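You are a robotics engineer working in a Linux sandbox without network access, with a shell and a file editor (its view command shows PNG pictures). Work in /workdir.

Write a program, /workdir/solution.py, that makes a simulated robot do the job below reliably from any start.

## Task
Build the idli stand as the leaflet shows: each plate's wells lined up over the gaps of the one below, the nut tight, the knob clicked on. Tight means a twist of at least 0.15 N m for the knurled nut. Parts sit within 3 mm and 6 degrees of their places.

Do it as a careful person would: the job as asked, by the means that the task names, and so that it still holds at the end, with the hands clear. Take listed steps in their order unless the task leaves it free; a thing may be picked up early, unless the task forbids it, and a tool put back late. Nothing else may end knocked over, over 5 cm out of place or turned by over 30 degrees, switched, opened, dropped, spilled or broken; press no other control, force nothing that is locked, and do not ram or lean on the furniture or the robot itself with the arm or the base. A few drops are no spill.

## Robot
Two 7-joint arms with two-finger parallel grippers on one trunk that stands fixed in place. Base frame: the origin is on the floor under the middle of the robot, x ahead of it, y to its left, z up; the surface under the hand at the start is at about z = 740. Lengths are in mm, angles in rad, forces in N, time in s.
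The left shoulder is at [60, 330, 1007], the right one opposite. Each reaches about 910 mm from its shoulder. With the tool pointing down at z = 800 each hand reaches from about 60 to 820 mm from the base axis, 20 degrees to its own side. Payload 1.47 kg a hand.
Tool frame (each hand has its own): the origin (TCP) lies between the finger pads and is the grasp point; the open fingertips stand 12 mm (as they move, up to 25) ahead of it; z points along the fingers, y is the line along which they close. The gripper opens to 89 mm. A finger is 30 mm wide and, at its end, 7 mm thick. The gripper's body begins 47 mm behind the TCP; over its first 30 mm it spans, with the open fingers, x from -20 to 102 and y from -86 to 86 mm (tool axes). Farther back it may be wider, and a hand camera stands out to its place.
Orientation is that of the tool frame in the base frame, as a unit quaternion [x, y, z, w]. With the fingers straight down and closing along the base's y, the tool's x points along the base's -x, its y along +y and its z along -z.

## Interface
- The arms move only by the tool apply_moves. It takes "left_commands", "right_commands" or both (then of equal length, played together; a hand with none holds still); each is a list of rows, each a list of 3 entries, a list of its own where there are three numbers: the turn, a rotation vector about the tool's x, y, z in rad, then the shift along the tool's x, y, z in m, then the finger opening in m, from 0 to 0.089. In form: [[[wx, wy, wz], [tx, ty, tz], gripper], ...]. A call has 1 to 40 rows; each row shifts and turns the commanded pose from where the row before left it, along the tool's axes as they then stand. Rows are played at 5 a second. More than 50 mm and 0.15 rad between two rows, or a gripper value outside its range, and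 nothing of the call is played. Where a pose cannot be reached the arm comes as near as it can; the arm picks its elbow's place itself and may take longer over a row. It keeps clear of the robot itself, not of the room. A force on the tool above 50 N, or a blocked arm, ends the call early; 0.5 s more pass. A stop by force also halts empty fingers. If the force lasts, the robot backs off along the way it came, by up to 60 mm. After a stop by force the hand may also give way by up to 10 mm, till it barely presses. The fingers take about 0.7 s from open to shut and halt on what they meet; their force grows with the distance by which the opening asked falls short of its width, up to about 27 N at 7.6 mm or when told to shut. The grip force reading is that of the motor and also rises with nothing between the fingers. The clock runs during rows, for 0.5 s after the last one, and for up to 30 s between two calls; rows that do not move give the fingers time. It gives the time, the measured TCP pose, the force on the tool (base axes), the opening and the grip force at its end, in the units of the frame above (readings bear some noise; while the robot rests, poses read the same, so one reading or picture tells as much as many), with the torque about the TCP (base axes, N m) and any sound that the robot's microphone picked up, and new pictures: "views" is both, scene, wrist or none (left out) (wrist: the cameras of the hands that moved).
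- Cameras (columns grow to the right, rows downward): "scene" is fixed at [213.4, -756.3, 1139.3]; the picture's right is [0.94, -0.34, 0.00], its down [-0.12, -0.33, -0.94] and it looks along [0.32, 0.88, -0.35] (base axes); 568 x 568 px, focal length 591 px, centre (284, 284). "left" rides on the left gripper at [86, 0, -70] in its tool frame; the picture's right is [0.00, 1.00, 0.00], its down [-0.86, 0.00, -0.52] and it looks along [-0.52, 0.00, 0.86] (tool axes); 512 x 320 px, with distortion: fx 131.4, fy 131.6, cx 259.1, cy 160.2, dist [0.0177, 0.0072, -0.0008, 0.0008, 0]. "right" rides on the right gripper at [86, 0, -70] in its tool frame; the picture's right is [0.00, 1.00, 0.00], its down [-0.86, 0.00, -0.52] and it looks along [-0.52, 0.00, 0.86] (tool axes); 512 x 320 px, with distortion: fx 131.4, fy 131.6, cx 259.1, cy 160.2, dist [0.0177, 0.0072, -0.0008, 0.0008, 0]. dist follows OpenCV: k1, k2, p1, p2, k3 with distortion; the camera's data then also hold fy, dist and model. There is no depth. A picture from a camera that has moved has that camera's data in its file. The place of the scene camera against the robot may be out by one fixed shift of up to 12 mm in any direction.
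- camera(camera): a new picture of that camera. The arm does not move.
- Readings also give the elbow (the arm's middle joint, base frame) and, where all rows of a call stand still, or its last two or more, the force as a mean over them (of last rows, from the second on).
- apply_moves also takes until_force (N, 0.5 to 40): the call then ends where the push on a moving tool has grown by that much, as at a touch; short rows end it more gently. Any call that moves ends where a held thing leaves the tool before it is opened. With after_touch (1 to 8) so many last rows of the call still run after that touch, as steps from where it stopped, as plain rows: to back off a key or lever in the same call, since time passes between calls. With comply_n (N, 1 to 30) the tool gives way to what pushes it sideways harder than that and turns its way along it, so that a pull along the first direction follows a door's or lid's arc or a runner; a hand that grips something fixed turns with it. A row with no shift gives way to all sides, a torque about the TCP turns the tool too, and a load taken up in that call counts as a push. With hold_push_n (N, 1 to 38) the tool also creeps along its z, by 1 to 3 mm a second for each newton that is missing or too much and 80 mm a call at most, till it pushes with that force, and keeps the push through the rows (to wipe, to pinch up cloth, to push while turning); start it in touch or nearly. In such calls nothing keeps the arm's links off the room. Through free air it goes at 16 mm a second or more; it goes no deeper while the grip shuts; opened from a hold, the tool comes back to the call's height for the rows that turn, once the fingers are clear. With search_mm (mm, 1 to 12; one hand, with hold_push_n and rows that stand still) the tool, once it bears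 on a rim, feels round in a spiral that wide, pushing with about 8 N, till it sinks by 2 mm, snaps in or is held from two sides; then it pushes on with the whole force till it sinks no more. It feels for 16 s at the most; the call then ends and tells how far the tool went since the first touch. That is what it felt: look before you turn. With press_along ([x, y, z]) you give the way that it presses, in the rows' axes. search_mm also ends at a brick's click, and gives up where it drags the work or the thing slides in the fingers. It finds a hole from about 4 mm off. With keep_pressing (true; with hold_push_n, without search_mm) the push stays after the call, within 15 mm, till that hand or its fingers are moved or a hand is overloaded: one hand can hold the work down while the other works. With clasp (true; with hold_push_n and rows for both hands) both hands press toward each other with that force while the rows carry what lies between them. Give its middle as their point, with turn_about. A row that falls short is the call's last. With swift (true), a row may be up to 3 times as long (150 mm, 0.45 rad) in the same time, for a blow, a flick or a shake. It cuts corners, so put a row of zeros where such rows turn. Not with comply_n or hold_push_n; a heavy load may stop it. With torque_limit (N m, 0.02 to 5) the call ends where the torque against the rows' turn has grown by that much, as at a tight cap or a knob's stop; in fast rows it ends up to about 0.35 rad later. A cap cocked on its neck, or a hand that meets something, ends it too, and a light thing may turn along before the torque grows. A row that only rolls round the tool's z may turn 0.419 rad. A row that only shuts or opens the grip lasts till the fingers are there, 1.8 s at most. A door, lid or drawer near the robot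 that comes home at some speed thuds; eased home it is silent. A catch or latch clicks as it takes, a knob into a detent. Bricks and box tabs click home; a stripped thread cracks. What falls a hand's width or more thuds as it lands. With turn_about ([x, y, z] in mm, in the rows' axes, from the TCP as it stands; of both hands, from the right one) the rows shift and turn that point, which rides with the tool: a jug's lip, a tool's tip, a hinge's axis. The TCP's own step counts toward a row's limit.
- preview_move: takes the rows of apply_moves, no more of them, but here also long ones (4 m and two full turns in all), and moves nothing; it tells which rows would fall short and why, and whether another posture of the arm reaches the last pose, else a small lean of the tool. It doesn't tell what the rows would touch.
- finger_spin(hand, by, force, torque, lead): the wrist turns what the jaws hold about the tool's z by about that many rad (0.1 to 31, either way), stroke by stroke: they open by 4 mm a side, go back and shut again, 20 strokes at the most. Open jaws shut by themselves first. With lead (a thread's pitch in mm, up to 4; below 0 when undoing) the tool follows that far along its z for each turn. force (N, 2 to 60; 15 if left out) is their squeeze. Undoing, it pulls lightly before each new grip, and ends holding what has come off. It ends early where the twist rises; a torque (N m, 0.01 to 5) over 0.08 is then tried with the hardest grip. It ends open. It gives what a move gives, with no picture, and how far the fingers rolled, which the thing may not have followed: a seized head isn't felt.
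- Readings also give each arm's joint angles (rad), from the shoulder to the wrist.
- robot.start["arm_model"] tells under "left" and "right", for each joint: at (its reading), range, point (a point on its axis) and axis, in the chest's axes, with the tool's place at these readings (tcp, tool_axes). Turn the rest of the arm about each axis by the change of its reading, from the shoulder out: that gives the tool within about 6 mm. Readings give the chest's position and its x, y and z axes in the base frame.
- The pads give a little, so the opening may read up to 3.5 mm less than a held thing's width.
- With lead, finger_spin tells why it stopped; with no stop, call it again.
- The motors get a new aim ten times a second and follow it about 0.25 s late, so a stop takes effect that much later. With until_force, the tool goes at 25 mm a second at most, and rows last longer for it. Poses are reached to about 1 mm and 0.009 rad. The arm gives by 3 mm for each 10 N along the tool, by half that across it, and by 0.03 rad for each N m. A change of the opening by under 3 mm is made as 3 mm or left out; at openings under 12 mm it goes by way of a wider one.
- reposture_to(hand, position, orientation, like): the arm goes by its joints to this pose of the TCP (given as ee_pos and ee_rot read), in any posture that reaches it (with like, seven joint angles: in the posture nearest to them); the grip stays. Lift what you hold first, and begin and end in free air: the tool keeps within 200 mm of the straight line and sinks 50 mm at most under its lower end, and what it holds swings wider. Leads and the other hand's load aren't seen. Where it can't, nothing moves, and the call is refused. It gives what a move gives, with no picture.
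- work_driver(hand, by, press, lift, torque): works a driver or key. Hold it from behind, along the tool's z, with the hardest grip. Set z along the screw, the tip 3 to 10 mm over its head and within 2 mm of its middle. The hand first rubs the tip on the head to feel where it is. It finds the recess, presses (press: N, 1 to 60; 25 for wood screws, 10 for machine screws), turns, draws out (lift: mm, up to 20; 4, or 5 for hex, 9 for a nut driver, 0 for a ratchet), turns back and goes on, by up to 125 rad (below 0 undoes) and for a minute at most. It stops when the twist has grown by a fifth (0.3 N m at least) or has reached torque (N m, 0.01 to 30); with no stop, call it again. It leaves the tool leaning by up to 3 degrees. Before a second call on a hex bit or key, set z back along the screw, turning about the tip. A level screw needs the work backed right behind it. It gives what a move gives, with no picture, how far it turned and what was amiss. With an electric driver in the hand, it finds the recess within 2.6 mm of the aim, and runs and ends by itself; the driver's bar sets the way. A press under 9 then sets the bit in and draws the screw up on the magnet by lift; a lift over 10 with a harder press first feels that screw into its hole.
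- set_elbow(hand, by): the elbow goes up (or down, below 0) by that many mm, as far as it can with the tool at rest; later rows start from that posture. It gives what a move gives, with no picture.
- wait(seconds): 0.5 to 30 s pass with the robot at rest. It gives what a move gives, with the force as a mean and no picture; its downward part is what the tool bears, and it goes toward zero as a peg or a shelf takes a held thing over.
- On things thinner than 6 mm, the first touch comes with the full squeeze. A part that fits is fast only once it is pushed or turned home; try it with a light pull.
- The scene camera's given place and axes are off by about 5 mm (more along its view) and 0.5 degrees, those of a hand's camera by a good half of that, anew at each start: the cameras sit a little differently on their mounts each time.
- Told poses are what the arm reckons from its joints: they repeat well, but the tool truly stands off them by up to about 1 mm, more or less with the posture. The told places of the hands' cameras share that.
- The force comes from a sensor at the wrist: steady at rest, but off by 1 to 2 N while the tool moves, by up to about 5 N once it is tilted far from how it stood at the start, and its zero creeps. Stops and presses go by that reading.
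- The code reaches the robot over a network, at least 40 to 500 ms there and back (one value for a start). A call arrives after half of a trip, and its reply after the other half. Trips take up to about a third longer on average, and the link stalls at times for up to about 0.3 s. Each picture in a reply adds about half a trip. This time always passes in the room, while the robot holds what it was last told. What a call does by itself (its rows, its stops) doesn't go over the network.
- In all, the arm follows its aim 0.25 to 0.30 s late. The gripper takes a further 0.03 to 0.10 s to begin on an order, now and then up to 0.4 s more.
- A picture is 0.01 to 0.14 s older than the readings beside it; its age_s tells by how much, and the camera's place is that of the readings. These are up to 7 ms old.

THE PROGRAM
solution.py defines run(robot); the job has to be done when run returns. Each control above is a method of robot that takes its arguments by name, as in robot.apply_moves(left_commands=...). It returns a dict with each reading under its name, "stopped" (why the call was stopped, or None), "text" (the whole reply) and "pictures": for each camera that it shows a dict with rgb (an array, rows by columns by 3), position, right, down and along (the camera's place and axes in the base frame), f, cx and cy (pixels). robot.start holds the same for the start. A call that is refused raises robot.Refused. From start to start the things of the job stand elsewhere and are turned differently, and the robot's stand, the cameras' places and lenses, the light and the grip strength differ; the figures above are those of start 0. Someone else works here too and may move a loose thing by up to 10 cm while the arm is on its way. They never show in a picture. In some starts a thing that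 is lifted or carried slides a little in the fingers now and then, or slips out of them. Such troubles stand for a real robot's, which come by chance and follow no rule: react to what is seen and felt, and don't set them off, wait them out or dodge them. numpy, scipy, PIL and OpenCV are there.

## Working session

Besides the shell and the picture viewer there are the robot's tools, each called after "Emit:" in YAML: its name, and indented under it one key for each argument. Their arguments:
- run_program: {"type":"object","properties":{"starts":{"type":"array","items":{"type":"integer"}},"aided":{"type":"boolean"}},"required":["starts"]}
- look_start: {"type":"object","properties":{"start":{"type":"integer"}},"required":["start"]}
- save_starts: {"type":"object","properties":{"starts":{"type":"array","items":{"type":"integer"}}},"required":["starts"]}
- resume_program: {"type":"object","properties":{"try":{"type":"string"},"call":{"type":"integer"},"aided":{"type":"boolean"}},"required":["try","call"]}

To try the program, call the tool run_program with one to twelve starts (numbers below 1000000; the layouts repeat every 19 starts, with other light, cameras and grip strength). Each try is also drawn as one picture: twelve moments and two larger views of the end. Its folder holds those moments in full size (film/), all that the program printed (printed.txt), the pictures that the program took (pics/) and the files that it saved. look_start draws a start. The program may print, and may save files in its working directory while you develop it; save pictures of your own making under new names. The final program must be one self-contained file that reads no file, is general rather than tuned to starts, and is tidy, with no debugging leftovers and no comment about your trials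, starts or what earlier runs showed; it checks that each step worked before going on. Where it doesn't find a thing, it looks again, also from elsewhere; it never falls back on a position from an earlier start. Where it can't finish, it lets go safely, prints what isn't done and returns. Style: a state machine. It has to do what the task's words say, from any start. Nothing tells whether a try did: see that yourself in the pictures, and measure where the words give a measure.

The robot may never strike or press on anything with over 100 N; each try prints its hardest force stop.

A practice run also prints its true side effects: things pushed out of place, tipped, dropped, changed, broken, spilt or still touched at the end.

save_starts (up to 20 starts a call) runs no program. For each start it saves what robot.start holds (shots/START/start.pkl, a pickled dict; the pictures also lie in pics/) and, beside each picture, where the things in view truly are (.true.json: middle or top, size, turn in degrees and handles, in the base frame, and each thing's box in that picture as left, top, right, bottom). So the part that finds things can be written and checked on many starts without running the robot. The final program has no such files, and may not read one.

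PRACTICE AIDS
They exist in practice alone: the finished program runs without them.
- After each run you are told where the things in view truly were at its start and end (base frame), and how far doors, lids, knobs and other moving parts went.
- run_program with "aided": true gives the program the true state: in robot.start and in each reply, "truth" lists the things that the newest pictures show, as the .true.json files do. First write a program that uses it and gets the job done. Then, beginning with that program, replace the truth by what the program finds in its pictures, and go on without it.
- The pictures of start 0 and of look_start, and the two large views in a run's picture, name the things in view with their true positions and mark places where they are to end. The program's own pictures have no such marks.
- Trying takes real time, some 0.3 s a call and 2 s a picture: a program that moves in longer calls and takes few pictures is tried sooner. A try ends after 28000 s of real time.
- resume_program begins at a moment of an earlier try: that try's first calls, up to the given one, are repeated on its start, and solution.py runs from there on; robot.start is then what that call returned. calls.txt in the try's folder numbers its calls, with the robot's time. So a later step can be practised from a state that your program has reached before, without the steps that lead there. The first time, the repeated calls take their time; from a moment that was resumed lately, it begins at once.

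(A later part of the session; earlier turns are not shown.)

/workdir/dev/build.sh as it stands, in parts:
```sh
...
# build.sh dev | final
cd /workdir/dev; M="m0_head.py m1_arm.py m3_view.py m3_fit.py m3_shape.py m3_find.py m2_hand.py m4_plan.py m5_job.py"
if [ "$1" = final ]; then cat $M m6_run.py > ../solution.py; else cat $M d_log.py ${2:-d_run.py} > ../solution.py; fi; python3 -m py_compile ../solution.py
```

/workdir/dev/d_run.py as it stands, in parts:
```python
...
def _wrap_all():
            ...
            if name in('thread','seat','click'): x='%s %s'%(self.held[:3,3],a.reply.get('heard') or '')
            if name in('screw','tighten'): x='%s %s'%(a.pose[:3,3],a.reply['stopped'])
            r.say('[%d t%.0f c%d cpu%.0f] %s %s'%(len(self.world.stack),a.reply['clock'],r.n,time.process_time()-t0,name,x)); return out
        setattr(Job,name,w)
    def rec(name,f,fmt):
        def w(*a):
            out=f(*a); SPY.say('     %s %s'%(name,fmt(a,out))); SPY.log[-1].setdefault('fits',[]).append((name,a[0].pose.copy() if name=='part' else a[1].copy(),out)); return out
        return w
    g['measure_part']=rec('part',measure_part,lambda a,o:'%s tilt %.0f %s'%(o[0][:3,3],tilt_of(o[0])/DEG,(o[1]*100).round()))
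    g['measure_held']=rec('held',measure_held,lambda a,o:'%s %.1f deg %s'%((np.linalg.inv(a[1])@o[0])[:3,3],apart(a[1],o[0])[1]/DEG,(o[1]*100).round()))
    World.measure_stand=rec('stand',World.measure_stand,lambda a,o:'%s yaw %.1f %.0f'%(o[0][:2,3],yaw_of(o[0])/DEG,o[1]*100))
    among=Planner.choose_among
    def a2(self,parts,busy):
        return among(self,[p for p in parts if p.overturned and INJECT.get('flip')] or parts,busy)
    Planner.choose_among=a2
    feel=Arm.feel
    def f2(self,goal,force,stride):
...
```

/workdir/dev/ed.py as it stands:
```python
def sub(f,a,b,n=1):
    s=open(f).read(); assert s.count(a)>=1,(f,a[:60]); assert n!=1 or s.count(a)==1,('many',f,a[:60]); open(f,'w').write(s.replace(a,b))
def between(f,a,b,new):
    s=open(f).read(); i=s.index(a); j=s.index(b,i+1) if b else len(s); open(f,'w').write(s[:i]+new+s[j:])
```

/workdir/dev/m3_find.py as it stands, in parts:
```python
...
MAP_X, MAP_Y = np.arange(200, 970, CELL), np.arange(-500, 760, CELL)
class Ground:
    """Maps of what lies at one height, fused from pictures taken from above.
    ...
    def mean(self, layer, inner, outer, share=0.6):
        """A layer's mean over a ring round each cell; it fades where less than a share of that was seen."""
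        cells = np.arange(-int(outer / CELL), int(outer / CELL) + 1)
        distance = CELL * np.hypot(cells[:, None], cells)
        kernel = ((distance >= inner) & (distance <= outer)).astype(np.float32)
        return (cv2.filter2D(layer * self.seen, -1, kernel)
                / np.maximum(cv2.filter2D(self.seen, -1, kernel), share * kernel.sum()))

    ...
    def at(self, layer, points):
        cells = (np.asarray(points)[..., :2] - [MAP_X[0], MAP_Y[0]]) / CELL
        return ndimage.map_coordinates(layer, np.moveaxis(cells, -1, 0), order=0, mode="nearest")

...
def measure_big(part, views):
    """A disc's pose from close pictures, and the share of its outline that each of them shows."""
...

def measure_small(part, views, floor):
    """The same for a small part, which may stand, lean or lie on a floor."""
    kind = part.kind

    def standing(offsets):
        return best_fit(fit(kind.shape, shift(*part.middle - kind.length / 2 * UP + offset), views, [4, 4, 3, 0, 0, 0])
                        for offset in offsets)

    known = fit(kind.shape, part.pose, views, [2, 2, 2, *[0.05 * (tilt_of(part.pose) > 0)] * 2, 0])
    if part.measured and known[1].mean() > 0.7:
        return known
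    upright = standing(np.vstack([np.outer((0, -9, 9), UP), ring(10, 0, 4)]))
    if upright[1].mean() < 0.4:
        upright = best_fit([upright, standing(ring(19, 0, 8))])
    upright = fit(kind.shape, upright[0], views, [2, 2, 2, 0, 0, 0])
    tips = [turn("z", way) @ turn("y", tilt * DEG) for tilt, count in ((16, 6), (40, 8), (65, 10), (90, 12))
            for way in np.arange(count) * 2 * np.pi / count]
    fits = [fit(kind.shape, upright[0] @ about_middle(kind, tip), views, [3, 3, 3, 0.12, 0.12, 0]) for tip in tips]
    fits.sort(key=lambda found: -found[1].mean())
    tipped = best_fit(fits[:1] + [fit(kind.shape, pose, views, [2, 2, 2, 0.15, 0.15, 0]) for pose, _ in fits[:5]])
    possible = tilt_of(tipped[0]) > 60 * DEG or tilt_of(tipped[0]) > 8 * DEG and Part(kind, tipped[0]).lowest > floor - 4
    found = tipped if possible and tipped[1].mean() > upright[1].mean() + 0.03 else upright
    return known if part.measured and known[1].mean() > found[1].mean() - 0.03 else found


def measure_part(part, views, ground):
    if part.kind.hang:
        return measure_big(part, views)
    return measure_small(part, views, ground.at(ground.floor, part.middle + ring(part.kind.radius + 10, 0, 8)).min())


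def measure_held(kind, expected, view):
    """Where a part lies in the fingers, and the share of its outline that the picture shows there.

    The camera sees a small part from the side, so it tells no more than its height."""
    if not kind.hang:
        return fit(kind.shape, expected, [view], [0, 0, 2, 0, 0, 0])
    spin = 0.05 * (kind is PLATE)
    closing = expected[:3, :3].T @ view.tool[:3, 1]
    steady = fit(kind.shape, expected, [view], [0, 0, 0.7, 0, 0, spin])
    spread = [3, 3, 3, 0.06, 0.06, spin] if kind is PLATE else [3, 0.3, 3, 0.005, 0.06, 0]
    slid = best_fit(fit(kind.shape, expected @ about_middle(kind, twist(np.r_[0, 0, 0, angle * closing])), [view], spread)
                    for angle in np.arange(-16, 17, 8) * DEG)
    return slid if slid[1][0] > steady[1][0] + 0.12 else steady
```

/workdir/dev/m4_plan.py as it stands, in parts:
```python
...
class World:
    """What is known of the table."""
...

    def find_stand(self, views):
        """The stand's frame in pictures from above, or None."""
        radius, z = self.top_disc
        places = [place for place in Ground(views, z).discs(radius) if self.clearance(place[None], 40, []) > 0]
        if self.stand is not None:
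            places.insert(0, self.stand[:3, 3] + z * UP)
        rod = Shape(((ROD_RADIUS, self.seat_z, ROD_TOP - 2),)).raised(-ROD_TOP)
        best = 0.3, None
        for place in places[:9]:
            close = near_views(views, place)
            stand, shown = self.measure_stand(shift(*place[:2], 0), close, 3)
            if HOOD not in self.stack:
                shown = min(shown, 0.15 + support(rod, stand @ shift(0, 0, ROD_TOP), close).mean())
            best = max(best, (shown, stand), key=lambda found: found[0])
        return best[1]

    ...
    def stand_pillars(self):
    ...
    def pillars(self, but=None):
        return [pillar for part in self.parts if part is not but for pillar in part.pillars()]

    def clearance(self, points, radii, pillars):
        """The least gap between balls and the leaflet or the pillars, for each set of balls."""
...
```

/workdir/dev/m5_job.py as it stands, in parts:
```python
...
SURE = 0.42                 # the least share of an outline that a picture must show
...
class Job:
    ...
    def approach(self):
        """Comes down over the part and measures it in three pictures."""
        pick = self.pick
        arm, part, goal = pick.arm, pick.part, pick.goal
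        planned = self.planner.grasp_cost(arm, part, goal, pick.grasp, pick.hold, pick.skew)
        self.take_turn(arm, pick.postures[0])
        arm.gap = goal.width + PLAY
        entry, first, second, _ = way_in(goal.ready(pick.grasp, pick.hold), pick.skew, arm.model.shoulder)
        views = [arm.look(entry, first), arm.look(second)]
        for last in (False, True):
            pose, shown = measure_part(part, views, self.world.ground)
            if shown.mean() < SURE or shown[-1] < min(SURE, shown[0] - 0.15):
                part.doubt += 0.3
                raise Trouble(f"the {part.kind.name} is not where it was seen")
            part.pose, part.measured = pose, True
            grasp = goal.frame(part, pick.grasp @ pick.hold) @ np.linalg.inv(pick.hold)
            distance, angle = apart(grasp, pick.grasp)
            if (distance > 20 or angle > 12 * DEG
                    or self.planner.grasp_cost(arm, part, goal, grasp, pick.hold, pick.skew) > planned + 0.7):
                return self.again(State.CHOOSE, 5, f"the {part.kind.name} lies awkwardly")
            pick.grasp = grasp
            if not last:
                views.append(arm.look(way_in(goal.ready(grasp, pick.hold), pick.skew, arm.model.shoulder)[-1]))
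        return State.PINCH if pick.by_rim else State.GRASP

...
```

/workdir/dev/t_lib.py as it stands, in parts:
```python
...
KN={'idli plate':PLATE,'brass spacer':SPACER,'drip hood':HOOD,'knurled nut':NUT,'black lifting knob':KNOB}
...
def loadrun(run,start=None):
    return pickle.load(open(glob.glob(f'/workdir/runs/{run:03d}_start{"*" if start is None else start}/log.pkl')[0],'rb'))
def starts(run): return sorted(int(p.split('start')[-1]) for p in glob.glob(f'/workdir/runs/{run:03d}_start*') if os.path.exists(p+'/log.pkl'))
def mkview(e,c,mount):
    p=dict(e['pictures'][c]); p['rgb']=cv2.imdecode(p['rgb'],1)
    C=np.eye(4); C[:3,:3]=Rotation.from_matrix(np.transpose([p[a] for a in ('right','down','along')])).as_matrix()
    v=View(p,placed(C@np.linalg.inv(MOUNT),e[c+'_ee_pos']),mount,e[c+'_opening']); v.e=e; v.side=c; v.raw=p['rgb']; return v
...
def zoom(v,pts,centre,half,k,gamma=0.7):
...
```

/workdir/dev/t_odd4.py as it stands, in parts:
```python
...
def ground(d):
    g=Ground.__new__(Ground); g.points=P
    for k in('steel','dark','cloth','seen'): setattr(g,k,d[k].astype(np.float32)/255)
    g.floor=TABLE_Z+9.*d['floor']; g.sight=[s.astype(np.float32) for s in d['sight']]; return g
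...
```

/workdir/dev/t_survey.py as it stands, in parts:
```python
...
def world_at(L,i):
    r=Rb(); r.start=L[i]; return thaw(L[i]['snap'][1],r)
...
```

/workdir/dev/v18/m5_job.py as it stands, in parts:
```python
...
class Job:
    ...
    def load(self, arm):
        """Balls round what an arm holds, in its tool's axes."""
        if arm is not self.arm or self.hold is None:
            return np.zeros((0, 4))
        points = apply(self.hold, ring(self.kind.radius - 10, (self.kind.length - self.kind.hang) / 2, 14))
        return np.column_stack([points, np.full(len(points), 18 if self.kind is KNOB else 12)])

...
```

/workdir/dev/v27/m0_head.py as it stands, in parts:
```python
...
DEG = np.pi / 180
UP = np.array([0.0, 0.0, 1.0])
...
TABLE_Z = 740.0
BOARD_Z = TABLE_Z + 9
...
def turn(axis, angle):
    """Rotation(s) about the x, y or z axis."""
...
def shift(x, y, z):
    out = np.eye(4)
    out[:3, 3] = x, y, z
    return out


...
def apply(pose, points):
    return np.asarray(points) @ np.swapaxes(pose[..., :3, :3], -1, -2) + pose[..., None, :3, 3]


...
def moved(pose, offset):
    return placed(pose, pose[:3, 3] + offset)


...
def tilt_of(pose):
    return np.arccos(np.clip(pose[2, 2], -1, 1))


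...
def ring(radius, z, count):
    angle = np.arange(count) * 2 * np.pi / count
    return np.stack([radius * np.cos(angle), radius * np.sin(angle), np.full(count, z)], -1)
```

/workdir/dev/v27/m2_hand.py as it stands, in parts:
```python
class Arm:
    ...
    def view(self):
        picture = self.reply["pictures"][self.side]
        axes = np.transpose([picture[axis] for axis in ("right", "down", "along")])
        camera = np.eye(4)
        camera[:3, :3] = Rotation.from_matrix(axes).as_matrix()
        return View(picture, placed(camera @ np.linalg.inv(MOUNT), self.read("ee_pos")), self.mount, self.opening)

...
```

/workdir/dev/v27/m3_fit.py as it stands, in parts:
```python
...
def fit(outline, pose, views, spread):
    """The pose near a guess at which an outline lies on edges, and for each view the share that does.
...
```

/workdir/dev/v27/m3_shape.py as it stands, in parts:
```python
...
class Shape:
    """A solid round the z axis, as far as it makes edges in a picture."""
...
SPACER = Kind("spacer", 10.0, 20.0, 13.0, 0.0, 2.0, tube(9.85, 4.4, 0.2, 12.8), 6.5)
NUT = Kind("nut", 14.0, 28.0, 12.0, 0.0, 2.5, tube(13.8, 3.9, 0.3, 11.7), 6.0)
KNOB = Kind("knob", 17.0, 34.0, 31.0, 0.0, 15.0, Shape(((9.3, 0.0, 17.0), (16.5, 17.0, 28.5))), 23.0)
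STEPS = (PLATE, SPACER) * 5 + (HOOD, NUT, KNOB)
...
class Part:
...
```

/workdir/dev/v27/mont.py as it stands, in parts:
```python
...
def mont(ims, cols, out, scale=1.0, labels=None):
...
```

View /tmp/m.png

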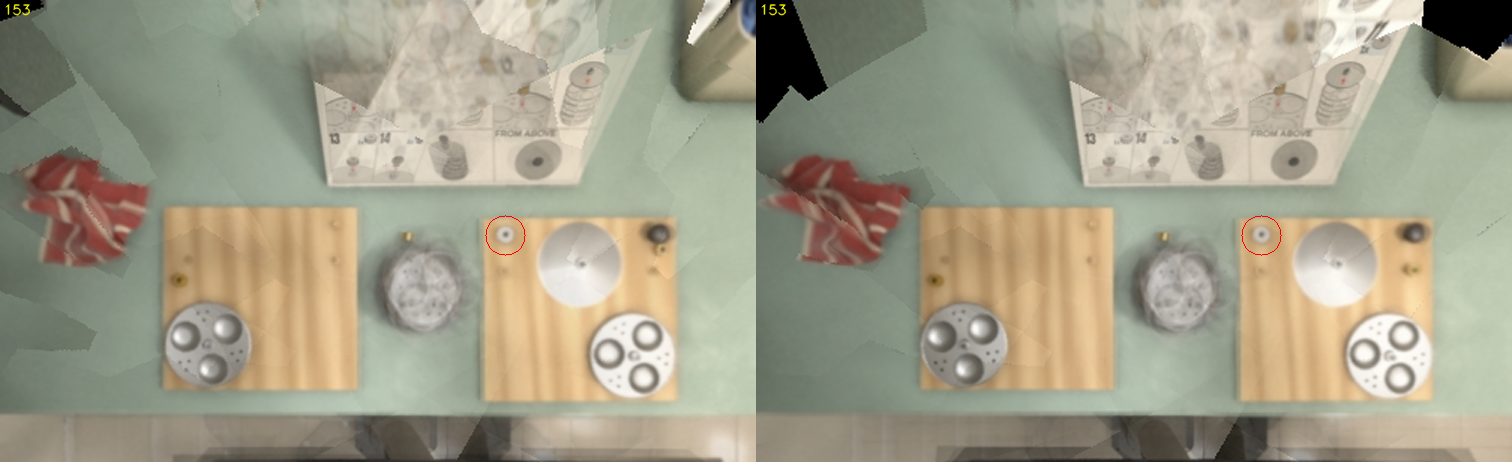

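```bash
cd /workdir/dev; export OMP_NUM_THREADS=1; cat > t_smallset.py <<'E'
# caches the close looks at small parts
from t_survey import *
out=[]
for run in map(int,sys.argv[1:]):
  for st in starts(run):
    L=loadrun(run,st); M=L[0]['mounts']; floor=None; n=0
    for i,e in enumerate(L):
      if 'snap' in e:
        try:
            w=world_at(L,i).world
            if w.ground is not None: floor=w.ground.floor; stand=w.stand; stack=len(w.stack)
        except Exception: pass
      for f in e.get('fits',[]):
        if f[0]!='part' or e['extra']['kind'] in('plate','hood') or not L[i-1].get('pictures') or L[i-2].get('pictures') and L[i-2]['tag']=='approach' or floor is None: continue
        kind={k.name:k for k in STEPS}[e['extra']['kind']]
        ts=[t for x in L[i-1:i+1] for t in x.get('truth') or [] if KN.get(t['name']) in (SPACER,NUT,KNOB)]
        if not ts: continue
        mid=Part(kind,f[1]).middle
        t=min(ts,key=lambda t:np.linalg.norm(t['centre']-mid)+10*(KN[t['name']] is not kind))
        n+=1
        if t['tilt']==0 and KN[t['name']] is kind and np.linalg.norm(t['centre']-mid)<8 and tilt_of(f[1])==0 and f[2][1].mean()>.62 and n%4: continue
        es=[{k:v for k,v in x.items() if k in('pictures','left_ee_pos','right_ee_pos','left_opening','right_opening')} for x in L[i-1:i+1]]
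        out.append(dict(id=(run,st,e['call']),kind=kind.name,pose=f[1],es=es,M=M,t=t,floor=np.packbits(floor>TABLE_Z),stand=stand,stack=stack,old=f[2]))
pickle.dump(out,open('/tmp/small.pkl','wb')); print(len(out))
E
time python3 t_smallset.py 20 21 25 26 27 28 29 30 31
cat > t_small.py <<'E'
# refits the cached close looks at small parts and compares with the truth
from t_lib import *
D=pickle.load(open('/tmp/small.pkl','rb')); K={k.name:k for k in STEPS}
def setup(d):
    V=[mkview(x,list(x['pictures'])[0],d['M'][list(x['pictures'])[0]]) for x in d['es']]
    g=Ground.__new__(Ground); g.floor=TABLE_Z+9.0*np.unpackbits(d['floor'])[:len(MAP_X)*len(MAP_Y)].reshape(len(MAP_X),-1)
    return V,g
def judge(d,P,sh):
    kind=K[d['kind']]; t=d['t']; e=Part(kind,P).middle-t['centre']; tl=tilt_of(P)/DEG; tt=t['tilt']
    if kind is not KNOB: tl,tt=min(tl,180-tl),min(tt,180-tt)
    there=KN[t['name']] is kind and np.linalg.norm((Part(kind,d['pose']).middle-t['centre'])[:2])<32
    ok=np.linalg.norm(e+[0,0,1])<3.5 and abs(tl-tt)<10 and sh.mean()>SURE
    return ('ok' if ok else 'BAD' if there else 'FALSE' if sh.mean()>SURE else 'none'),e,tl
if __name__=='__main__':
  k,m=map(int,sys.argv[1:3]); t0=time.time(); res=[]
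  for d in D[k::m]:
    if os.environ.get('HARD') and judge(d,*d['old'])[0]=='ok' and d['t']['tilt']<5: continue
    V,g=setup(d); kind=K[d['kind']]
    P,sh=d['old'] if os.environ.get('OLD') else measure_part(Part(kind,d['pose'],measured=tilt_of(d['pose'])>0),V,g)
    r,e,tl=judge(d,P,sh); res.append(r)
    if r in('BAD','FALSE'): print(r,*d['id'],kind.name,d['t']['name'].split()[-1],d['t']['centre'],'guess',(Part(kind,d['pose']).middle-d['t']['centre']).round(),'err',e.round(1),'tilt %.0f/%d'%(tl,d['t']['tilt']),(100*sh).round(),flush=True)
  print({r:res.count(r) for r in set(res)},'%.1fs each'%((time.time()-t0)/len(res)))
E
OLD=1 python3 t_small.py 0 1 | cut -c1-170
```

```text
297
BAD 20 92 397 spacer spacer [383.0, 432.0, 758.0] guess [-0.  1. -1.] err [-1.1  0.8 -5.5] tilt 21/90 [73. 78.]
BAD 20 92 403 spacer spacer [383.0, 432.0, 758.0] guess [-1.  1. -5.] err [ 0.4 -2.1 -6.6] tilt 23/90 [61. 54.]
BAD 20 92 411 spacer spacer [383.0, 432.0, 758.0] guess [ 0. -2. -7.] err [ 0.6 -1.7 -3.4] tilt 18/90 [60. 57.]
BAD 21 99 336 spacer spacer [672.0, 535.0, 755.0] guess [ 5. 15. -8.] err [-1.3  6.3 -5.5] tilt 0/0 [50. 53.]
BAD 21 104 639 spacer spacer [479.0, -5.0, 749.0] guess [ 2. -2. -2.] err [-2.5  3.  -5.9] tilt 19/90 [77. 72.]
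BAD 25 118 192 spacer spacer [586.0, 148.0, 799.0] guess [ 2. -0. -4.] err [ 1.8 -8.1 -5.2] tilt 0/1 [83. 77.]
FALSE 25 121 308 spacer spacer [666.0, 328.0, 759.0] guess [-21. -26.  -4.] err [ -0.4 -24.2  -5.5] tilt 50/0 [27. 57.]
BAD 25 121 313 spacer spacer [632.0, 604.0, 755.0] guess [ -2. -29.   0.] err [  4.6 -21.2 -17.1] tilt 42/0 [64. 16.]
BAD 25 124 658 spacer spacer [779.0, 107.0, 749.0] guess [-1. -1. -2.] err [ 2.  -4.  -1.8] tilt 87/90 [80. 70.]
BAD 25 125 396 spacer spacer [608.0, 156.0, 824.0] guess [-0.  2. -5.] err [13.8  1.3 -8.1] tilt 64/94 [52. 69.]
BAD 25 125 404 spacer spacer [610.0, 130.0, 822.0] guess [12. 27. -6.] err [  8.6  29.2 -13.8] tilt 85/96 [53. 55.]
BAD 25 125 484 spacer spacer [610.0, 130.0, 822.0] guess [ 0.  0. -3.] err [ 13.8  -4.1 -10.8] tilt 86/96 [71. 67.]
BAD 27 143 435 nut nut [849.0, -344.0, 746.0] guess [-1. -0.  0.] err [ 0.7  2.5 -4.4] tilt 15/0 [83. 70.]
BAD 29 151 665 spacer spacer [563.0, 33.0, 749.0] guess [-2.  1. -2.] err [-2.6 -3.1 -1.1] tilt 88/90 [73. 75.]
BAD 31 154 237 spacer spacer [714.0, 605.0, 755.0] guess [-2.  2.  0.] err [ 1.9 -0.2  2.6] tilt 0/0 [80. 84.]
BAD 31 155 506 nut nut [796.0, 321.0, 753.0] guess [ 1.  5. -7.] err [  6.6  -5.5 -14.9] tilt 86/90 [43. 74.]
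BAD 31 155 569 nut nut [796.0, 321.0, 753.0] guess [ 5.  4. -7.] err [  7.5  -5.3 -16.7] tilt 87/90 [44. 67.]
FALSE 31 155 635 nut spacer [632.0, 64.0, 855.0] guess [-14.  21.  27.] err [-11.   -1.1  12.3] tilt 81/0 [32. 61.]
BAD 31 155 677 nut nut [539.0, -125.0, 762.0] guess [ 1. -1. -0.] err [  2.2   1.3 -10. ] tilt 24/90 [62. 59.]
BAD 31 155 689 nut nut [539.0, -125.0, 762.0] guess [-0.  0. -1.] err [ -0.3   5.5 -13.5] tilt 67/90 [62. 60.]
BAD 31 155 698 nut nut [539.0, -125.0, 762.0] guess [ -0.   6. -13.] err [ -0.1   6.9 -20.1] tilt 87/90 [55. 52.]
BAD 31 155 754 nut nut [539.0, -125.0, 762.0] guess [-1.  1. -2.] err [ 0.5 -1.1 -4.6] tilt 84/90 [52. 53.]
BAD 31 155 759 nut nut [539.0, -125.0, 762.0] guess [ 0. -1. -5.] err [  2.9  -2.5 -11.3] tilt 83/90 [64. 63.]
BAD 31 155 839 nut nut [539.0, -125.0, 762.0] guess [-2.  2. -3.] err [  0.3   5.5 -14.1] tilt 73/90 [74. 78.]
BAD 31 155 909 nut nut [539.0, -125.0, 762.0] guess [-0.  1. -1.] err [  0.2   5.5 -13.9] tilt 69/90 [67. 65.]
BAD 31 155 1025 nut nut [539.0, -125.0, 762.0] guess [-0.  1. -1.] err [ -0.9   6.  -12. ] tilt 70/90 [68. 69.]
BAD 31 155 1041 nut nut [539.0, -125.0, 762.0] guess [ 0. -1. -4.] err [ -0.    6.5 -14.8] tilt 78/90 [70. 76.]
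BAD 31 155 1111 nut nut [539.0, -125.0, 762.0] guess [-1.  1. -1.] err [ -0.3   5.2 -14.1] tilt 69/90 [65. 70.]
BAD 31 156 767 knob knob [487.0, -67.0, 764.0] guess [-1. -2. -2.] err [ 2.9  2.1 -1.8] tilt 66/66 [80. 79.]
BAD 31 161 165 spacer spacer [620.0, 496.0, 751.0] guess [ 1. -1. -4.] err [ 1.   9.2 -9.1] tilt 0/43 [54. 53.]
BAD 31 161 290 spacer spacer [620.0, 496.0, 751.0] guess [ 0. -2. -4.] err [ 1.1  9.6 -9.1] tilt 0/43 [53. 58.]
FALSE 31 163 446 nut spacer [615.0, 107.0, 879.0] guess [-10.  30.   3.] err [-6.4 11.6 -6.8] tilt 75/0 [39. 61.]
FALSE 31 167 607 nut knob [541.0, -191.0, 764.0] guess [ 2. -4. -9.] err [-1.5 -1.4  8.1] tilt 61/0 [50. 65.]
FALSE 31 167 615 nut knob [541.0, -191.0, 764.0] guess [-1. -1.  8.] err [ 1.3 -2.2 12.8] tilt 0/0 [52. 64.]
FALSE 31 167 623 nut knob [541.0, -191.0, 764.0] guess [ 1. -2. 13.] err [ 0.9 -4.5 11.8] tilt 52/0 [44. 61.]
FALSE 31 167 631 nut knob [541.0, -191.0, 764.0] guess [ 1. -5. 12.] err [ 2.5 -2.3  6.1] tilt 12/0 [59. 62.]
FALSE 31 167 638 nut knob [541.0, -191.0, 764.0] guess [ 2. -2.  6.] err [ 2.9 -3.  12. ] tilt 5/0 [52. 44.]
FALSE 31 167 643 nut knob [541.0, -191.0, 764.0] guess [ 3. -3. 12.] err [-0.4 -4.2 11.4] tilt 54/0 [61. 48.]
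FALSE 31 167 811 nut knob [541.0, -191.0, 764.0] guess [ 2. -2. -9.] err [2.4 1.3 7.4] tilt 58/0 [58. 53.]
FALSE 31 167 818 nut knob [541.0, -191.0, 764.0] guess [2. 1. 7.] err [-0.   2.1 14.3] tilt 30/0 [46. 67.]
FALSE 31 167 825 nut knob [541.0, -191.0, 764.0] guess [-0.  2. 14.] err [0.2 4.5 8.2] tilt 35/0 [49. 52.]
FALSE 31 167 832 nut knob [541.0, -191.0, 764.0] guess [0. 5. 8.] err [ 3.5 -0.8  7.2] tilt 30/0 [64. 62.]
FALSE 31 167 840 nut knob [541.0, -191.0, 764.0] guess [ 3. -1.  7.] err [ 2.6 -1.6 15. ] tilt 41/0 [60. 39.]
FALSE 31 167 1007 nut knob [541.0, -191.0, 764.0] guess [ 2. -4. -9.] err [ 0.5 -3.9 10.5] tilt 60/0 [51. 64.]
FALSE 31 167 1015 nut knob [541.0, -191.0, 764.0] guess [ 1. -4. 10.] err [ 2.5 -1.2  5.3] tilt 0/0 [57. 57.]
FALSE 31 167 1023 nut knob [541.0, -191.0, 764.0] guess [ 2. -1.  5.] err [ 1.8 -4.1 11.7] tilt 54/0 [62. 44.]
FALSE 31 167 1030 nut knob [541.0, -191.0, 764.0] guess [ 2. -4. 12.] err [ 3.2 -2.2  5.1] tilt 12/0 [63. 51.]
FALSE 31 167 1037 nut knob [541.0, -191.0, 764.0] guess [ 3. -2.  5.] err [ 1.1 -4.2 12.4] tilt 0/0 [43. 48.]
FALSE 31 167 1043 nut knob [541.0, -191.0, 764.0] guess [-2.  0. 13.] err [-2.8  2.2  9. ] tilt 33/0 [44. 59.]
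BAD 31 168 818 knob knob [649.0, -70.0, 755.0] guess [-4.  3.  0.] err [  2.    0.9 -12.4] tilt 0/180 [69. 64.]
BAD 31 168 826 knob knob [649.0, -70.0, 755.0] guess [  2.   1. -12.] err [  0.4   0.4 -13.3] tilt 0/180 [81. 81.]
BAD 31 168 842 knob knob [394.0, -68.0, 764.0] guess [  0.  -0. -11.] err [  0.3   1.4 -13.1] tilt 4/180 [73. 72.]
BAD 31 168 928 knob knob [372.0, -59.0, 764.0] guess [3. 3. 0.] err [  1.2   0.5 -14.3] tilt 0/180 [72. 73.]
BAD 31 168 1003 knob knob [394.0, -69.0, 764.0] guess [4. 3. 0.] err [  1.8   0.4 -14.2] tilt 0/180 [70. 72.]
{'ok': 235, 'none': 8, 'FALSE': 20, 'BAD': 34} 0.0s each
real	0m3.770s
user	0m2.295s
sys	0m1.319s
```

```bash
cd /workdir/dev; export OMP_NUM_THREADS=1; cat > t_smallshow.py <<'E'
from t_small import *
ims=[];lab=[]; a=list(map(int,sys.argv[1:]))
for st,c in zip(a[::2],a[1::2]):
    d=next(d for d in D if d['id'][1:]==(st,c)); V,g=setup(d); kind=K[d['kind']]
    P,sh=measure_part(Part(kind,d['pose'],measured=tilt_of(d['pose'])>0),V,g)
    for v in V:
        pts=apply(P,kind.shape(apply(np.linalg.inv(P),[v.eye])[0])[0])
        ims.append(zoom(v,np.zeros((0,3)),d['t']['centre'],28,4,0.9)); lab.append('%d %d'%(st,c))
        ims.append(zoom(v,pts,d['t']['centre'],28,4,0.9)); lab.append('%.0f'%(tilt_of(P)/DEG))
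mont(ims,8,'/tmp/m.png',labels=lab)
E
python3 t_smallshow.py 155 506 155 677 155 689 155 839 155 754 168 818 168 928 167 607 161 165 92 397
```

```text
(no output)
```

View /tmp/m.png

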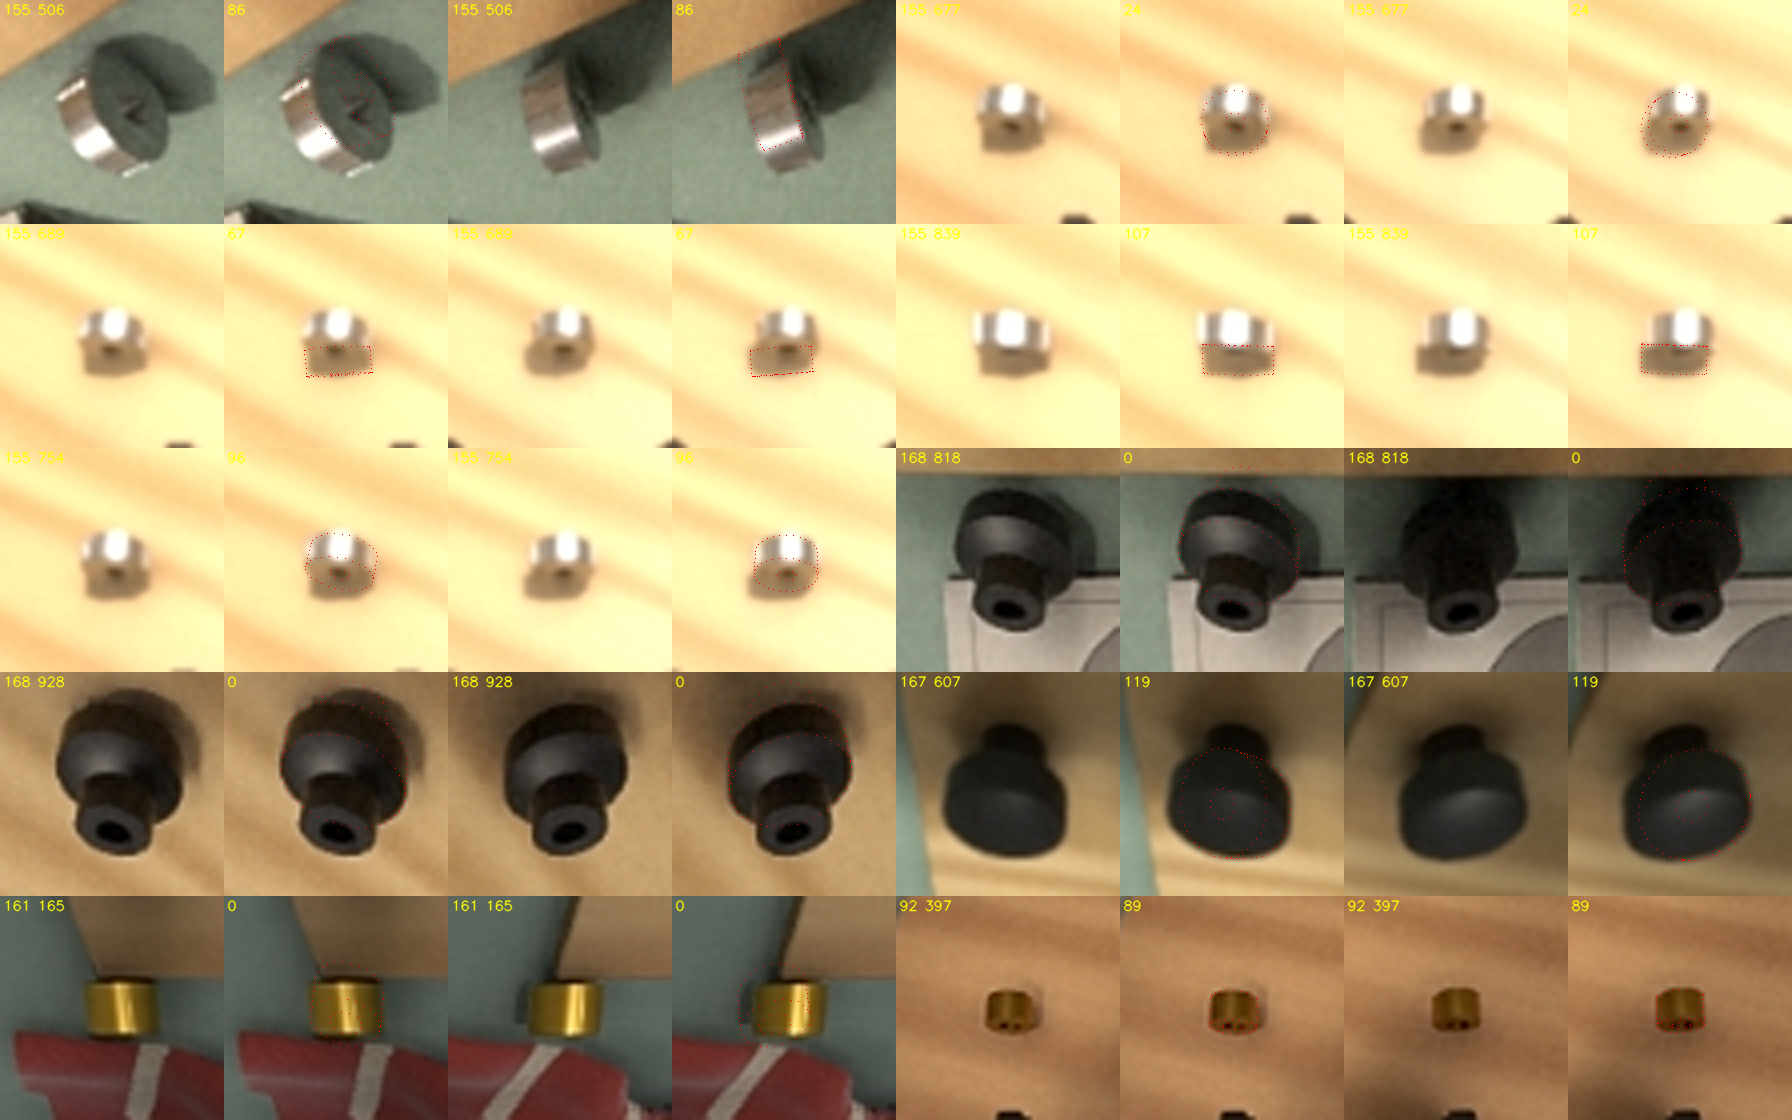

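```bash
cd /workdir/dev; mkdir -p v31; cp m*.py d_run.py v31/; export OMP_NUM_THREADS=1; cat > /tmp/e1.py <<'E'
import sys; sys.path.insert(0,'.')
from ed import *
between('m3_find.py','def measure_small','def measure_held','''def measure_small(part, views, floors):
    """The same for a small part, which may stand, lean or lie; the floor under it is between two heights."""
    kind, eye = part.kind, np.mean([view.eye for view in views], 0)

    def worth(found):
        lowest = Part(kind, found[0]).lowest
        return (found[1].mean() - 0.03 * (tilt_of(found[0]) > 0) - 0.04 * max(floors[0] - 2.5 - lowest, 0)
                - 0.01 * np.clip(lowest - floors[1] - 2, 0, 8))

    def resting(tip, middle, way, floor):
        pose = shift(*middle) @ tip @ shift(0, 0, -kind.length / 2)
        return moved(pose, way * (floor - Part(kind, pose).lowest) / way[2])

    def standing(offsets):
        return max((fit(kind.shape, resting(np.eye(4), part.middle + offset, UP, floor), views, [4, 4, 2.5, 0, 0, 0])
                    for offset in offsets for floor in set(floors)), key=worth)

    known = fit(kind.shape, part.pose, views, [2, 2, 2, *[0.05 * (tilt_of(part.pose) > 0)] * 2, 0])
    if part.measured and worth(known) > 0.68:
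        return known
    upright = standing(np.vstack([np.zeros(3), ring(10, 0, 4)]))
    if worth(upright) < 0.4:
        upright = max(upright, standing(ring(19, 0, 8)), key=worth)
    upright = fit(kind.shape, upright[0], views, [2, 2, 2, 0, 0, 0])
    tilts = ((16, 6), (40, 8), (65, 10), (90, 12)) + ((110, 10), (180, 2)) * (kind is KNOB)
    tips = [turn("z", way) @ turn("y", tilt * DEG) for tilt, count in tilts for way in np.arange(count) * 2 * np.pi / count]
    seen = Part(kind, upright[0]).middle
    fits = [fit(kind.shape, resting(tip, middle, way, np.mean(floors)), views, [3, 3, 3, 0.12, 0.12, 0])
            for tip in tips for middle, way in ((part.middle, UP), (seen, seen - eye))]
    fits.sort(key=worth, reverse=True)
    tipped = fits[:1] + [fit(kind.shape, pose, views, [2, 2, 2, 0.15, 0.15, 0]) for pose, _ in fits[:6]]
    found = max([upright] + [found for found in tipped if tilt_of(found[0]) > 8 * DEG], key=worth)
    return known if part.measured and worth(known) > worth(found) - 0.03 else found


def measure_part(part, views, ground):
    if part.kind.hang:
        return measure_big(part, views)
    floors = ground.at(ground.floor, part.middle + ring(part.kind.radius + 10, 0, 8))
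    perched = part.lowest > BOARD_Z + 12
    return measure_small(part, views, (part.lowest - 7, part.lowest + 2) if perched else (floors.min(), floors.max()))


''')
sub('m3_shape.py','Shape(((9.3, 0.0, 17.0), (16.5, 17.0, 28.5))), 23.0)','Shape(((9.3, 0.0, 17.0), (16.5, 17.0, 28.5)), ((0, 0, 0, 4.0),)), 23.0)')
E
python3 /tmp/e1.py; (HARD=1 python3 t_small.py 0 2 > /tmp/a0 & HARD=1 python3 t_small.py 1 2 > /tmp/a1; wait); cat /tmp/a0 /tmp/a1 | grep -v "167 .* nut knob" | cut -c1-170
```

```text
BAD 25 118 192 spacer spacer [586.0, 148.0, 799.0] guess [ 2. -0. -4.] err [ 1.8 -8.1 -5.1] tilt 0/1 [83. 79.]
BAD 25 121 313 spacer spacer [632.0, 604.0, 755.0] guess [ -2. -29.   0.] err [ 2.1 -7.4 -7.9] tilt 0/0 [69. 26.]
BAD 25 125 396 spacer spacer [608.0, 156.0, 824.0] guess [-0.  2. -5.] err [ 6.5  0.8 -7.8] tilt 67/94 [52. 68.]
FALSE 31 155 635 nut spacer [632.0, 64.0, 855.0] guess [-14.  21.  27.] err [-9.8 -1.8 26.5] tilt 86/0 [32. 68.]
BAD 31 155 677 nut nut [539.0, -125.0, 762.0] guess [ 1. -1. -0.] err [ 2.1  1.4 -8.9] tilt 32/90 [65. 58.]
BAD 31 155 689 nut nut [539.0, -125.0, 762.0] guess [-0.  0. -1.] err [ 0.5 -0.2 -7.1] tilt 24/90 [53. 65.]
BAD 31 155 1025 nut nut [539.0, -125.0, 762.0] guess [-0.  1. -1.] err [-0.6  1.4 -2. ] tilt 39/90 [60. 55.]
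BAD 31 155 1041 nut nut [539.0, -125.0, 762.0] guess [ 0. -1. -4.] err [ 2.  -3.1 -6.1] tilt 80/90 [66. 59.]
BAD 31 155 1111 nut nut [539.0, -125.0, 762.0] guess [-1.  1. -1.] err [-0.8  0.8 -3. ] tilt 35/90 [57. 56.]
BAD 31 156 767 knob knob [487.0, -67.0, 764.0] guess [-1. -2. -2.] err [ 2.9  2.1 -1.8] tilt 67/66 [80. 79.]
FALSE 31 163 446 nut spacer [615.0, 107.0, 879.0] guess [-10.  30.   3.] err [-3.3  4.1  6.6] tilt 74/0 [49. 55.]
{'FALSE': 11, 'none': 3, 'BAD': 9, 'ok': 81} 1.6s each
BAD 21 99 336 spacer spacer [672.0, 535.0, 755.0] guess [ 5. 15. -8.] err [ 0.3  1.  -4.1] tilt 41/0 [74. 60.]
FALSE 25 117 274 spacer spacer [708.0, 495.0, 755.0] guess [  7. -33.   0.] err [ 4.7 -5.7 -7.5] tilt 0/0 [71. 27.]
FALSE 25 121 308 spacer spacer [666.0, 328.0, 759.0] guess [-21. -26.  -4.] err [  4.8 -12.9  -1.5] tilt 88/0 [57. 38.]
BAD 25 125 404 spacer spacer [610.0, 130.0, 822.0] guess [12. 27. -6.] err [ -2.2  13.8 -11. ] tilt 86/96 [71. 65.]
BAD 25 125 484 spacer spacer [610.0, 130.0, 822.0] guess [ 0.  0. -3.] err [ 5.1 -6.9 -1.2] tilt 86/96 [39. 80.]
BAD 29 151 665 spacer spacer [563.0, 33.0, 749.0] guess [-2.  1. -2.] err [-2.3 -2.8 -0.7] tilt 89/90 [76. 73.]
BAD 31 154 237 spacer spacer [714.0, 605.0, 755.0] guess [-2.  2.  0.] err [ 1.9 -0.2  2.6] tilt 0/0 [79. 84.]
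BAD 31 155 698 nut nut [539.0, -125.0, 762.0] guess [ -0.   6. -13.] err [-2.4  2.8 -0.2] tilt 76/90 [54. 57.]
BAD 31 155 754 nut nut [539.0, -125.0, 762.0] guess [-1.  1. -2.] err [-1.7  1.7 -0.2] tilt 70/90 [62. 50.]
BAD 31 155 839 nut nut [539.0, -125.0, 762.0] guess [-2.  2. -3.] err [-1.5  6.8 -9.8] tilt 77/90 [69. 73.]
BAD 31 155 909 nut nut [539.0, -125.0, 762.0] guess [-0.  1. -1.] err [-1.3  1.5 -0.3] tilt 68/90 [61. 51.]
BAD 31 161 290 spacer spacer [620.0, 496.0, 751.0] guess [ 0. -2. -4.] err [-1.2  3.4 -2.8] tilt 45/43 [81. 81.]
BAD 31 161 495 nut nut [513.0, 0.0, 753.0] guess [ 0.  2. -7.] err [-20.8  10.1   8.9] tilt 34/90 [65. 70.]
{'ok': 87, 'none': 4, 'BAD': 11, 'FALSE': 10} 1.6s each
```

```bash
cd /workdir/dev; export OMP_NUM_THREADS=1; cat > /tmp/e1.py <<'E'
import sys; sys.path.insert(0,'.')
from ed import *
between('m3_find.py','def measure_small','def measure_held','''def measure_small(part, views, floors, cramped):
    """The same for a small part on a floor between two heights; where it is cramped, it may lean on something."""
    kind, eye = part.kind, np.mean([view.eye for view in views], 0)
    steady = (66, 96, 180) if kind is KNOB else (90,)

    def worth(found):
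        there, tilt = Part(kind, found[0]), tilt_of(found[0]) / DEG
        leaning = np.abs(tilt - np.array([0, *steady])).min() > 3
        return (found[1].mean() - 0.02 * (tilt > 3) - leaning * (0.02 if cramped else 0.15)
                - 0.04 * max(floors[0] - 2.5 - there.lowest, 0) - 0.01 * np.clip(there.lowest - floors[1] - 2, 0, 8)
                - 0.004 * max(np.linalg.norm((there.middle - part.middle)[:2]) - 6, 0))

    def resting(tip, middle, way, floor):
        pose = shift(*middle) @ tip @ shift(0, 0, -kind.length / 2)
        return moved(pose, way * (floor - Part(kind, pose).lowest) / way[2])

    def standing(offsets):
        return max((fit(kind.shape, resting(np.eye(4), part.middle + offset, UP, floor), views, [4, 4, 2.5, 0, 0, 0])
                    for offset in offsets for floor in set(floors)), key=worth)

    def tipped(tilts, places, spread):
        fits = [fit(kind.shape, resting(turn("z", way) @ turn("y", tilt * DEG), *place, np.mean(floors)), views, spread)
                for tilt in tilts for way in np.arange(0, 360, 25 + 600 / min(tilt, 183 - tilt)) * DEG for place in places]
        fits.sort(key=worth, reverse=True)
        return fits[:1] + [fit(kind.shape, pose, views, spread) for pose, _ in fits[:5]]

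    known = fit(kind.shape, part.pose, views, [2, 2, 2, *[0.05 * (tilt_of(part.pose) > 0)] * 2, 0])
    if part.measured and worth(known) > 0.68:
        return known
    upright = standing(np.vstack([np.zeros(3), ring(10, 0, 4)]))
    if worth(upright) < 0.4:
        upright = max(upright, standing(ring(19, 0, 8)), key=worth)
    upright = fit(kind.shape, upright[0], views, [2, 2, 2, 0, 0, 0])
    seen = Part(kind, upright[0]).middle
    places = (part.middle, UP), (seen, seen - eye)
    others = tipped(steady, places, [2, 3, 3, 0.12, 0, 0]) + tipped((16, 40, 65, 90), places, [3, 3, 3, 0.12, 0.12, 0])
    found = max([upright] + [found for found in others if tilt_of(found[0]) > 8 * DEG], key=worth)
    return known if part.measured and worth(known) > worth(found) - 0.03 else found


''')
sub('m4_plan.py','''    def find_stand(self, views):''','''    def measure_part(self, part, views):
        """A loose part's pose from close pictures, and the share of its outline that each of them shows."""
        if part.kind.hang:
            return measure_big(part, views)
        if part.lowest > BOARD_Z + 12:
            return measure_small(part, views, (part.lowest - 7, part.lowest + 2), True)
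        floors = self.ground.at(self.ground.floor, part.middle + ring(part.kind.radius + 10, 0, 8))
        gap = self.clearance(part.middle[None] * [1, 1, 0] + TABLE_Z * UP, part.kind.radius, self.pillars(but=part) + self.stand_pillars())
        return measure_small(part, views, (floors.min(), floors.max()), np.ptp(floors) > 0 or gap < 10)

    def find_stand(self, views):''')
sub('m5_job.py','measure_part(part, views, self.world.ground)','self.world.measure_part(part, views)')
sub('d_run.py',"""    g['measure_part']=rec('part',measure_part,lambda""","""    World.measure_part=rec('part',World.measure_part,lambda""")
sub('d_run.py',"a[0].pose.copy() if name=='part'","a[1].pose.copy() if name=='part'")
sub('t_small.py',"    return V,g\n","    w=World(); w.ground=g; w.stand=d['stand']; w.stack=list(STEPS[:d['stack']]); return V,w\n")
sub('t_small.py',"else measure_part(Part(kind,d['pose'],measured=tilt_of(d['pose'])>0),V,g)","else g.measure_part(Part(kind,d['pose'],measured=tilt_of(d['pose'])>0),V)")
sub('t_smallshow.py',"=measure_part(Part(kind,d['pose'],measured=tilt_of(d['pose'])>0),V,g)","=g.measure_part(Part(kind,d['pose'],measured=tilt_of(d['pose'])>0),V)")
E
python3 /tmp/e1.py; (python3 t_small.py 0 2 > /tmp/a0 & python3 t_small.py 1 2 > /tmp/a1; wait); cat /tmp/a0 /tmp/a1 | grep -v "167 .* nut knob" | cut -c1-170
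```

```text
BAD 20 93 245 spacer spacer [484.0, -263.0, 757.0] guess [ 1. -2. -2.] err [ 2.1  0.2 -0.6] tilt 0/14 [71. 64.]
BAD 21 100 223 spacer spacer [477.0, 237.0, 758.0] guess [ 0.  1. -2.] err [-0.7 -0.6 -2.7] tilt 0/16 [64. 62.]
BAD 21 112 261 spacer spacer [484.0, -263.0, 757.0] guess [-1.  1. -2.] err [ 0.8 -1.4  0.2] tilt 0/14 [69. 66.]
BAD 25 118 192 spacer spacer [586.0, 148.0, 799.0] guess [ 2. -0. -4.] err [ 1.8 -8.1 -5.1] tilt 0/1 [83. 79.]
BAD 25 124 658 spacer spacer [779.0, 107.0, 749.0] guess [-1. -1. -2.] err [ 2.  -3.9 -1.8] tilt 87/90 [80. 72.]
BAD 25 125 396 spacer spacer [608.0, 156.0, 824.0] guess [-0.  2. -5.] err [ 4.   0.4 -7.6] tilt 67/94 [52. 67.]
BAD 25 127 311 spacer spacer [744.0, 335.0, 758.0] guess [ 1. -0. -2.] err [ 1.  -1.5 -2. ] tilt 0/16 [66. 62.]
BAD 27 150 333 spacer spacer [484.0, -263.0, 757.0] guess [-2.  1. -2.] err [ 2.5 -0.  -0.6] tilt 0/14 [66. 71.]
FALSE 31 155 635 nut spacer [632.0, 64.0, 855.0] guess [-14.  21.  27.] err [-4.1  1.3 31.5] tilt 87/0 [43. 53.]
BAD 31 155 677 nut nut [539.0, -125.0, 762.0] guess [ 1. -1. -0.] err [ 1.  -0.  -9.1] tilt 25/90 [57. 65.]
BAD 31 155 689 nut nut [539.0, -125.0, 762.0] guess [-0.  0. -1.] err [ 0.1  0.1 -5.8] tilt 23/90 [55. 65.]
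BAD 31 155 759 nut nut [539.0, -125.0, 762.0] guess [ 0. -1. -5.] err [-2.8 -2.6 -0.6] tilt 90/90 [52. 47.]
BAD 31 155 1025 nut nut [539.0, -125.0, 762.0] guess [-0.  1. -1.] err [ 0.1  3.  -8.9] tilt 0/90 [51. 55.]
BAD 31 155 1041 nut nut [539.0, -125.0, 762.0] guess [ 0. -1. -4.] err [ 2.  -3.1 -6.1] tilt 80/90 [66. 59.]
BAD 31 155 1111 nut nut [539.0, -125.0, 762.0] guess [-1.  1. -1.] err [ 0.4  3.2 -9.5] tilt 0/90 [51. 54.]
BAD 31 156 767 knob knob [487.0, -67.0, 764.0] guess [-1. -2. -2.] err [ 2.7  2.2 -1.9] tilt 65/66 [80. 80.]
BAD 31 161 173 spacer spacer [548.0, 192.0, 758.0] guess [-1. -1. -2.] err [ 0.9 -0.3 -2.4] tilt 0/16 [69. 72.]
FALSE 31 163 446 nut spacer [615.0, 107.0, 879.0] guess [-10.  30.   3.] err [-3.7  3.3  6.7] tilt 85/0 [40. 63.]
{'none': 4, 'FALSE': 10, 'BAD': 16, 'ok': 119} 2.6s each
BAD 20 81 45 spacer spacer [477.0, 237.0, 758.0] guess [-2.  1. -2.] err [ 0.3 -1.3 -1.8] tilt 0/16 [60. 59.]
BAD 20 93 255 spacer spacer [484.0, -263.0, 757.0] guess [ 2. -0. -0.] err [ 0.2  1.  -1.4] tilt 0/14 [65. 71.]
BAD 21 99 336 spacer spacer [672.0, 535.0, 755.0] guess [ 5. 15. -8.] err [ 1.5 -1.4 -1.3] tilt 90/0 [63. 53.]
BAD 21 112 272 spacer spacer [484.0, -263.0, 757.0] guess [ 1. -1.  0.] err [ 0.1  1.7 -1.7] tilt 0/14 [66. 72.]
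BAD 25 117 148 spacer spacer [690.0, 184.0, 757.0] guess [-0.  1. -2.] err [ 0.6 -0.5 -3.5] tilt 0/15 [55. 54.]
FALSE 25 117 274 spacer spacer [708.0, 495.0, 755.0] guess [  7. -33.   0.] err [ 4.7 -5.7 -7.5] tilt 0/0 [71. 27.]
FALSE 25 121 308 spacer spacer [666.0, 328.0, 759.0] guess [-21. -26.  -4.] err [  4.8 -12.8  -1.5] tilt 88/0 [57. 39.]
BAD 25 122 285 spacer spacer [651.0, -278.0, 758.0] guess [-1.  1. -2.] err [ 0.7  1.2 -1.7] tilt 0/15 [65. 68.]
BAD 25 122 360 spacer spacer [651.0, -278.0, 758.0] guess [ 1.  1. -1.] err [ 1.5  1.  -2.2] tilt 0/15 [66. 67.]
BAD 25 125 404 spacer spacer [610.0, 130.0, 822.0] guess [12. 27. -6.] err [ -1.9  13.8 -10.1] tilt 86/96 [71. 66.]
BAD 25 125 484 spacer spacer [610.0, 130.0, 822.0] guess [ 0.  0. -3.] err [12.6 -4.1 -9.3] tilt 90/96 [65. 68.]
BAD 27 146 169 spacer spacer [744.0, 335.0, 758.0] guess [ 1.  0. -2.] err [ 1.7 -1.4 -2.9] tilt 0/16 [67. 64.]
BAD 27 150 343 spacer spacer [484.0, -263.0, 757.0] guess [ 2. -1. -0.] err [ 0.7  1.5 -1.5] tilt 0/14 [57. 67.]
BAD 29 151 665 spacer spacer [563.0, 33.0, 749.0] guess [-2.  1. -2.] err [-2.3 -2.8 -0.7] tilt 89/90 [76. 73.]
BAD 31 154 237 spacer spacer [714.0, 605.0, 755.0] guess [-2.  2.  0.] err [ 1.9 -0.2  2.6] tilt 0/0 [79. 84.]
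BAD 31 155 698 nut nut [539.0, -125.0, 762.0] guess [ -0.   6. -13.] err [-2.5  2.9 -0.6] tilt 76/90 [54. 56.]
BAD 31 155 754 nut nut [539.0, -125.0, 762.0] guess [-1.  1. -2.] err [  0.6   3.3 -10.2] tilt 0/90 [53. 49.]
BAD 31 155 839 nut nut [539.0, -125.0, 762.0] guess [-2.  2. -3.] err [ -1.5   6.8 -10.1] tilt 77/90 [70. 75.]
BAD 31 155 909 nut nut [539.0, -125.0, 762.0] guess [-0.  1. -1.] err [-3.9 -1.5 -2.2] tilt 90/90 [55. 53.]
BAD 31 161 290 spacer spacer [620.0, 496.0, 751.0] guess [ 0. -2. -4.] err [-1.1  3.2 -2.6] tilt 44/43 [77. 80.]
{'FALSE': 10, 'BAD': 18, 'ok': 116, 'none': 4} 2.8s each
```

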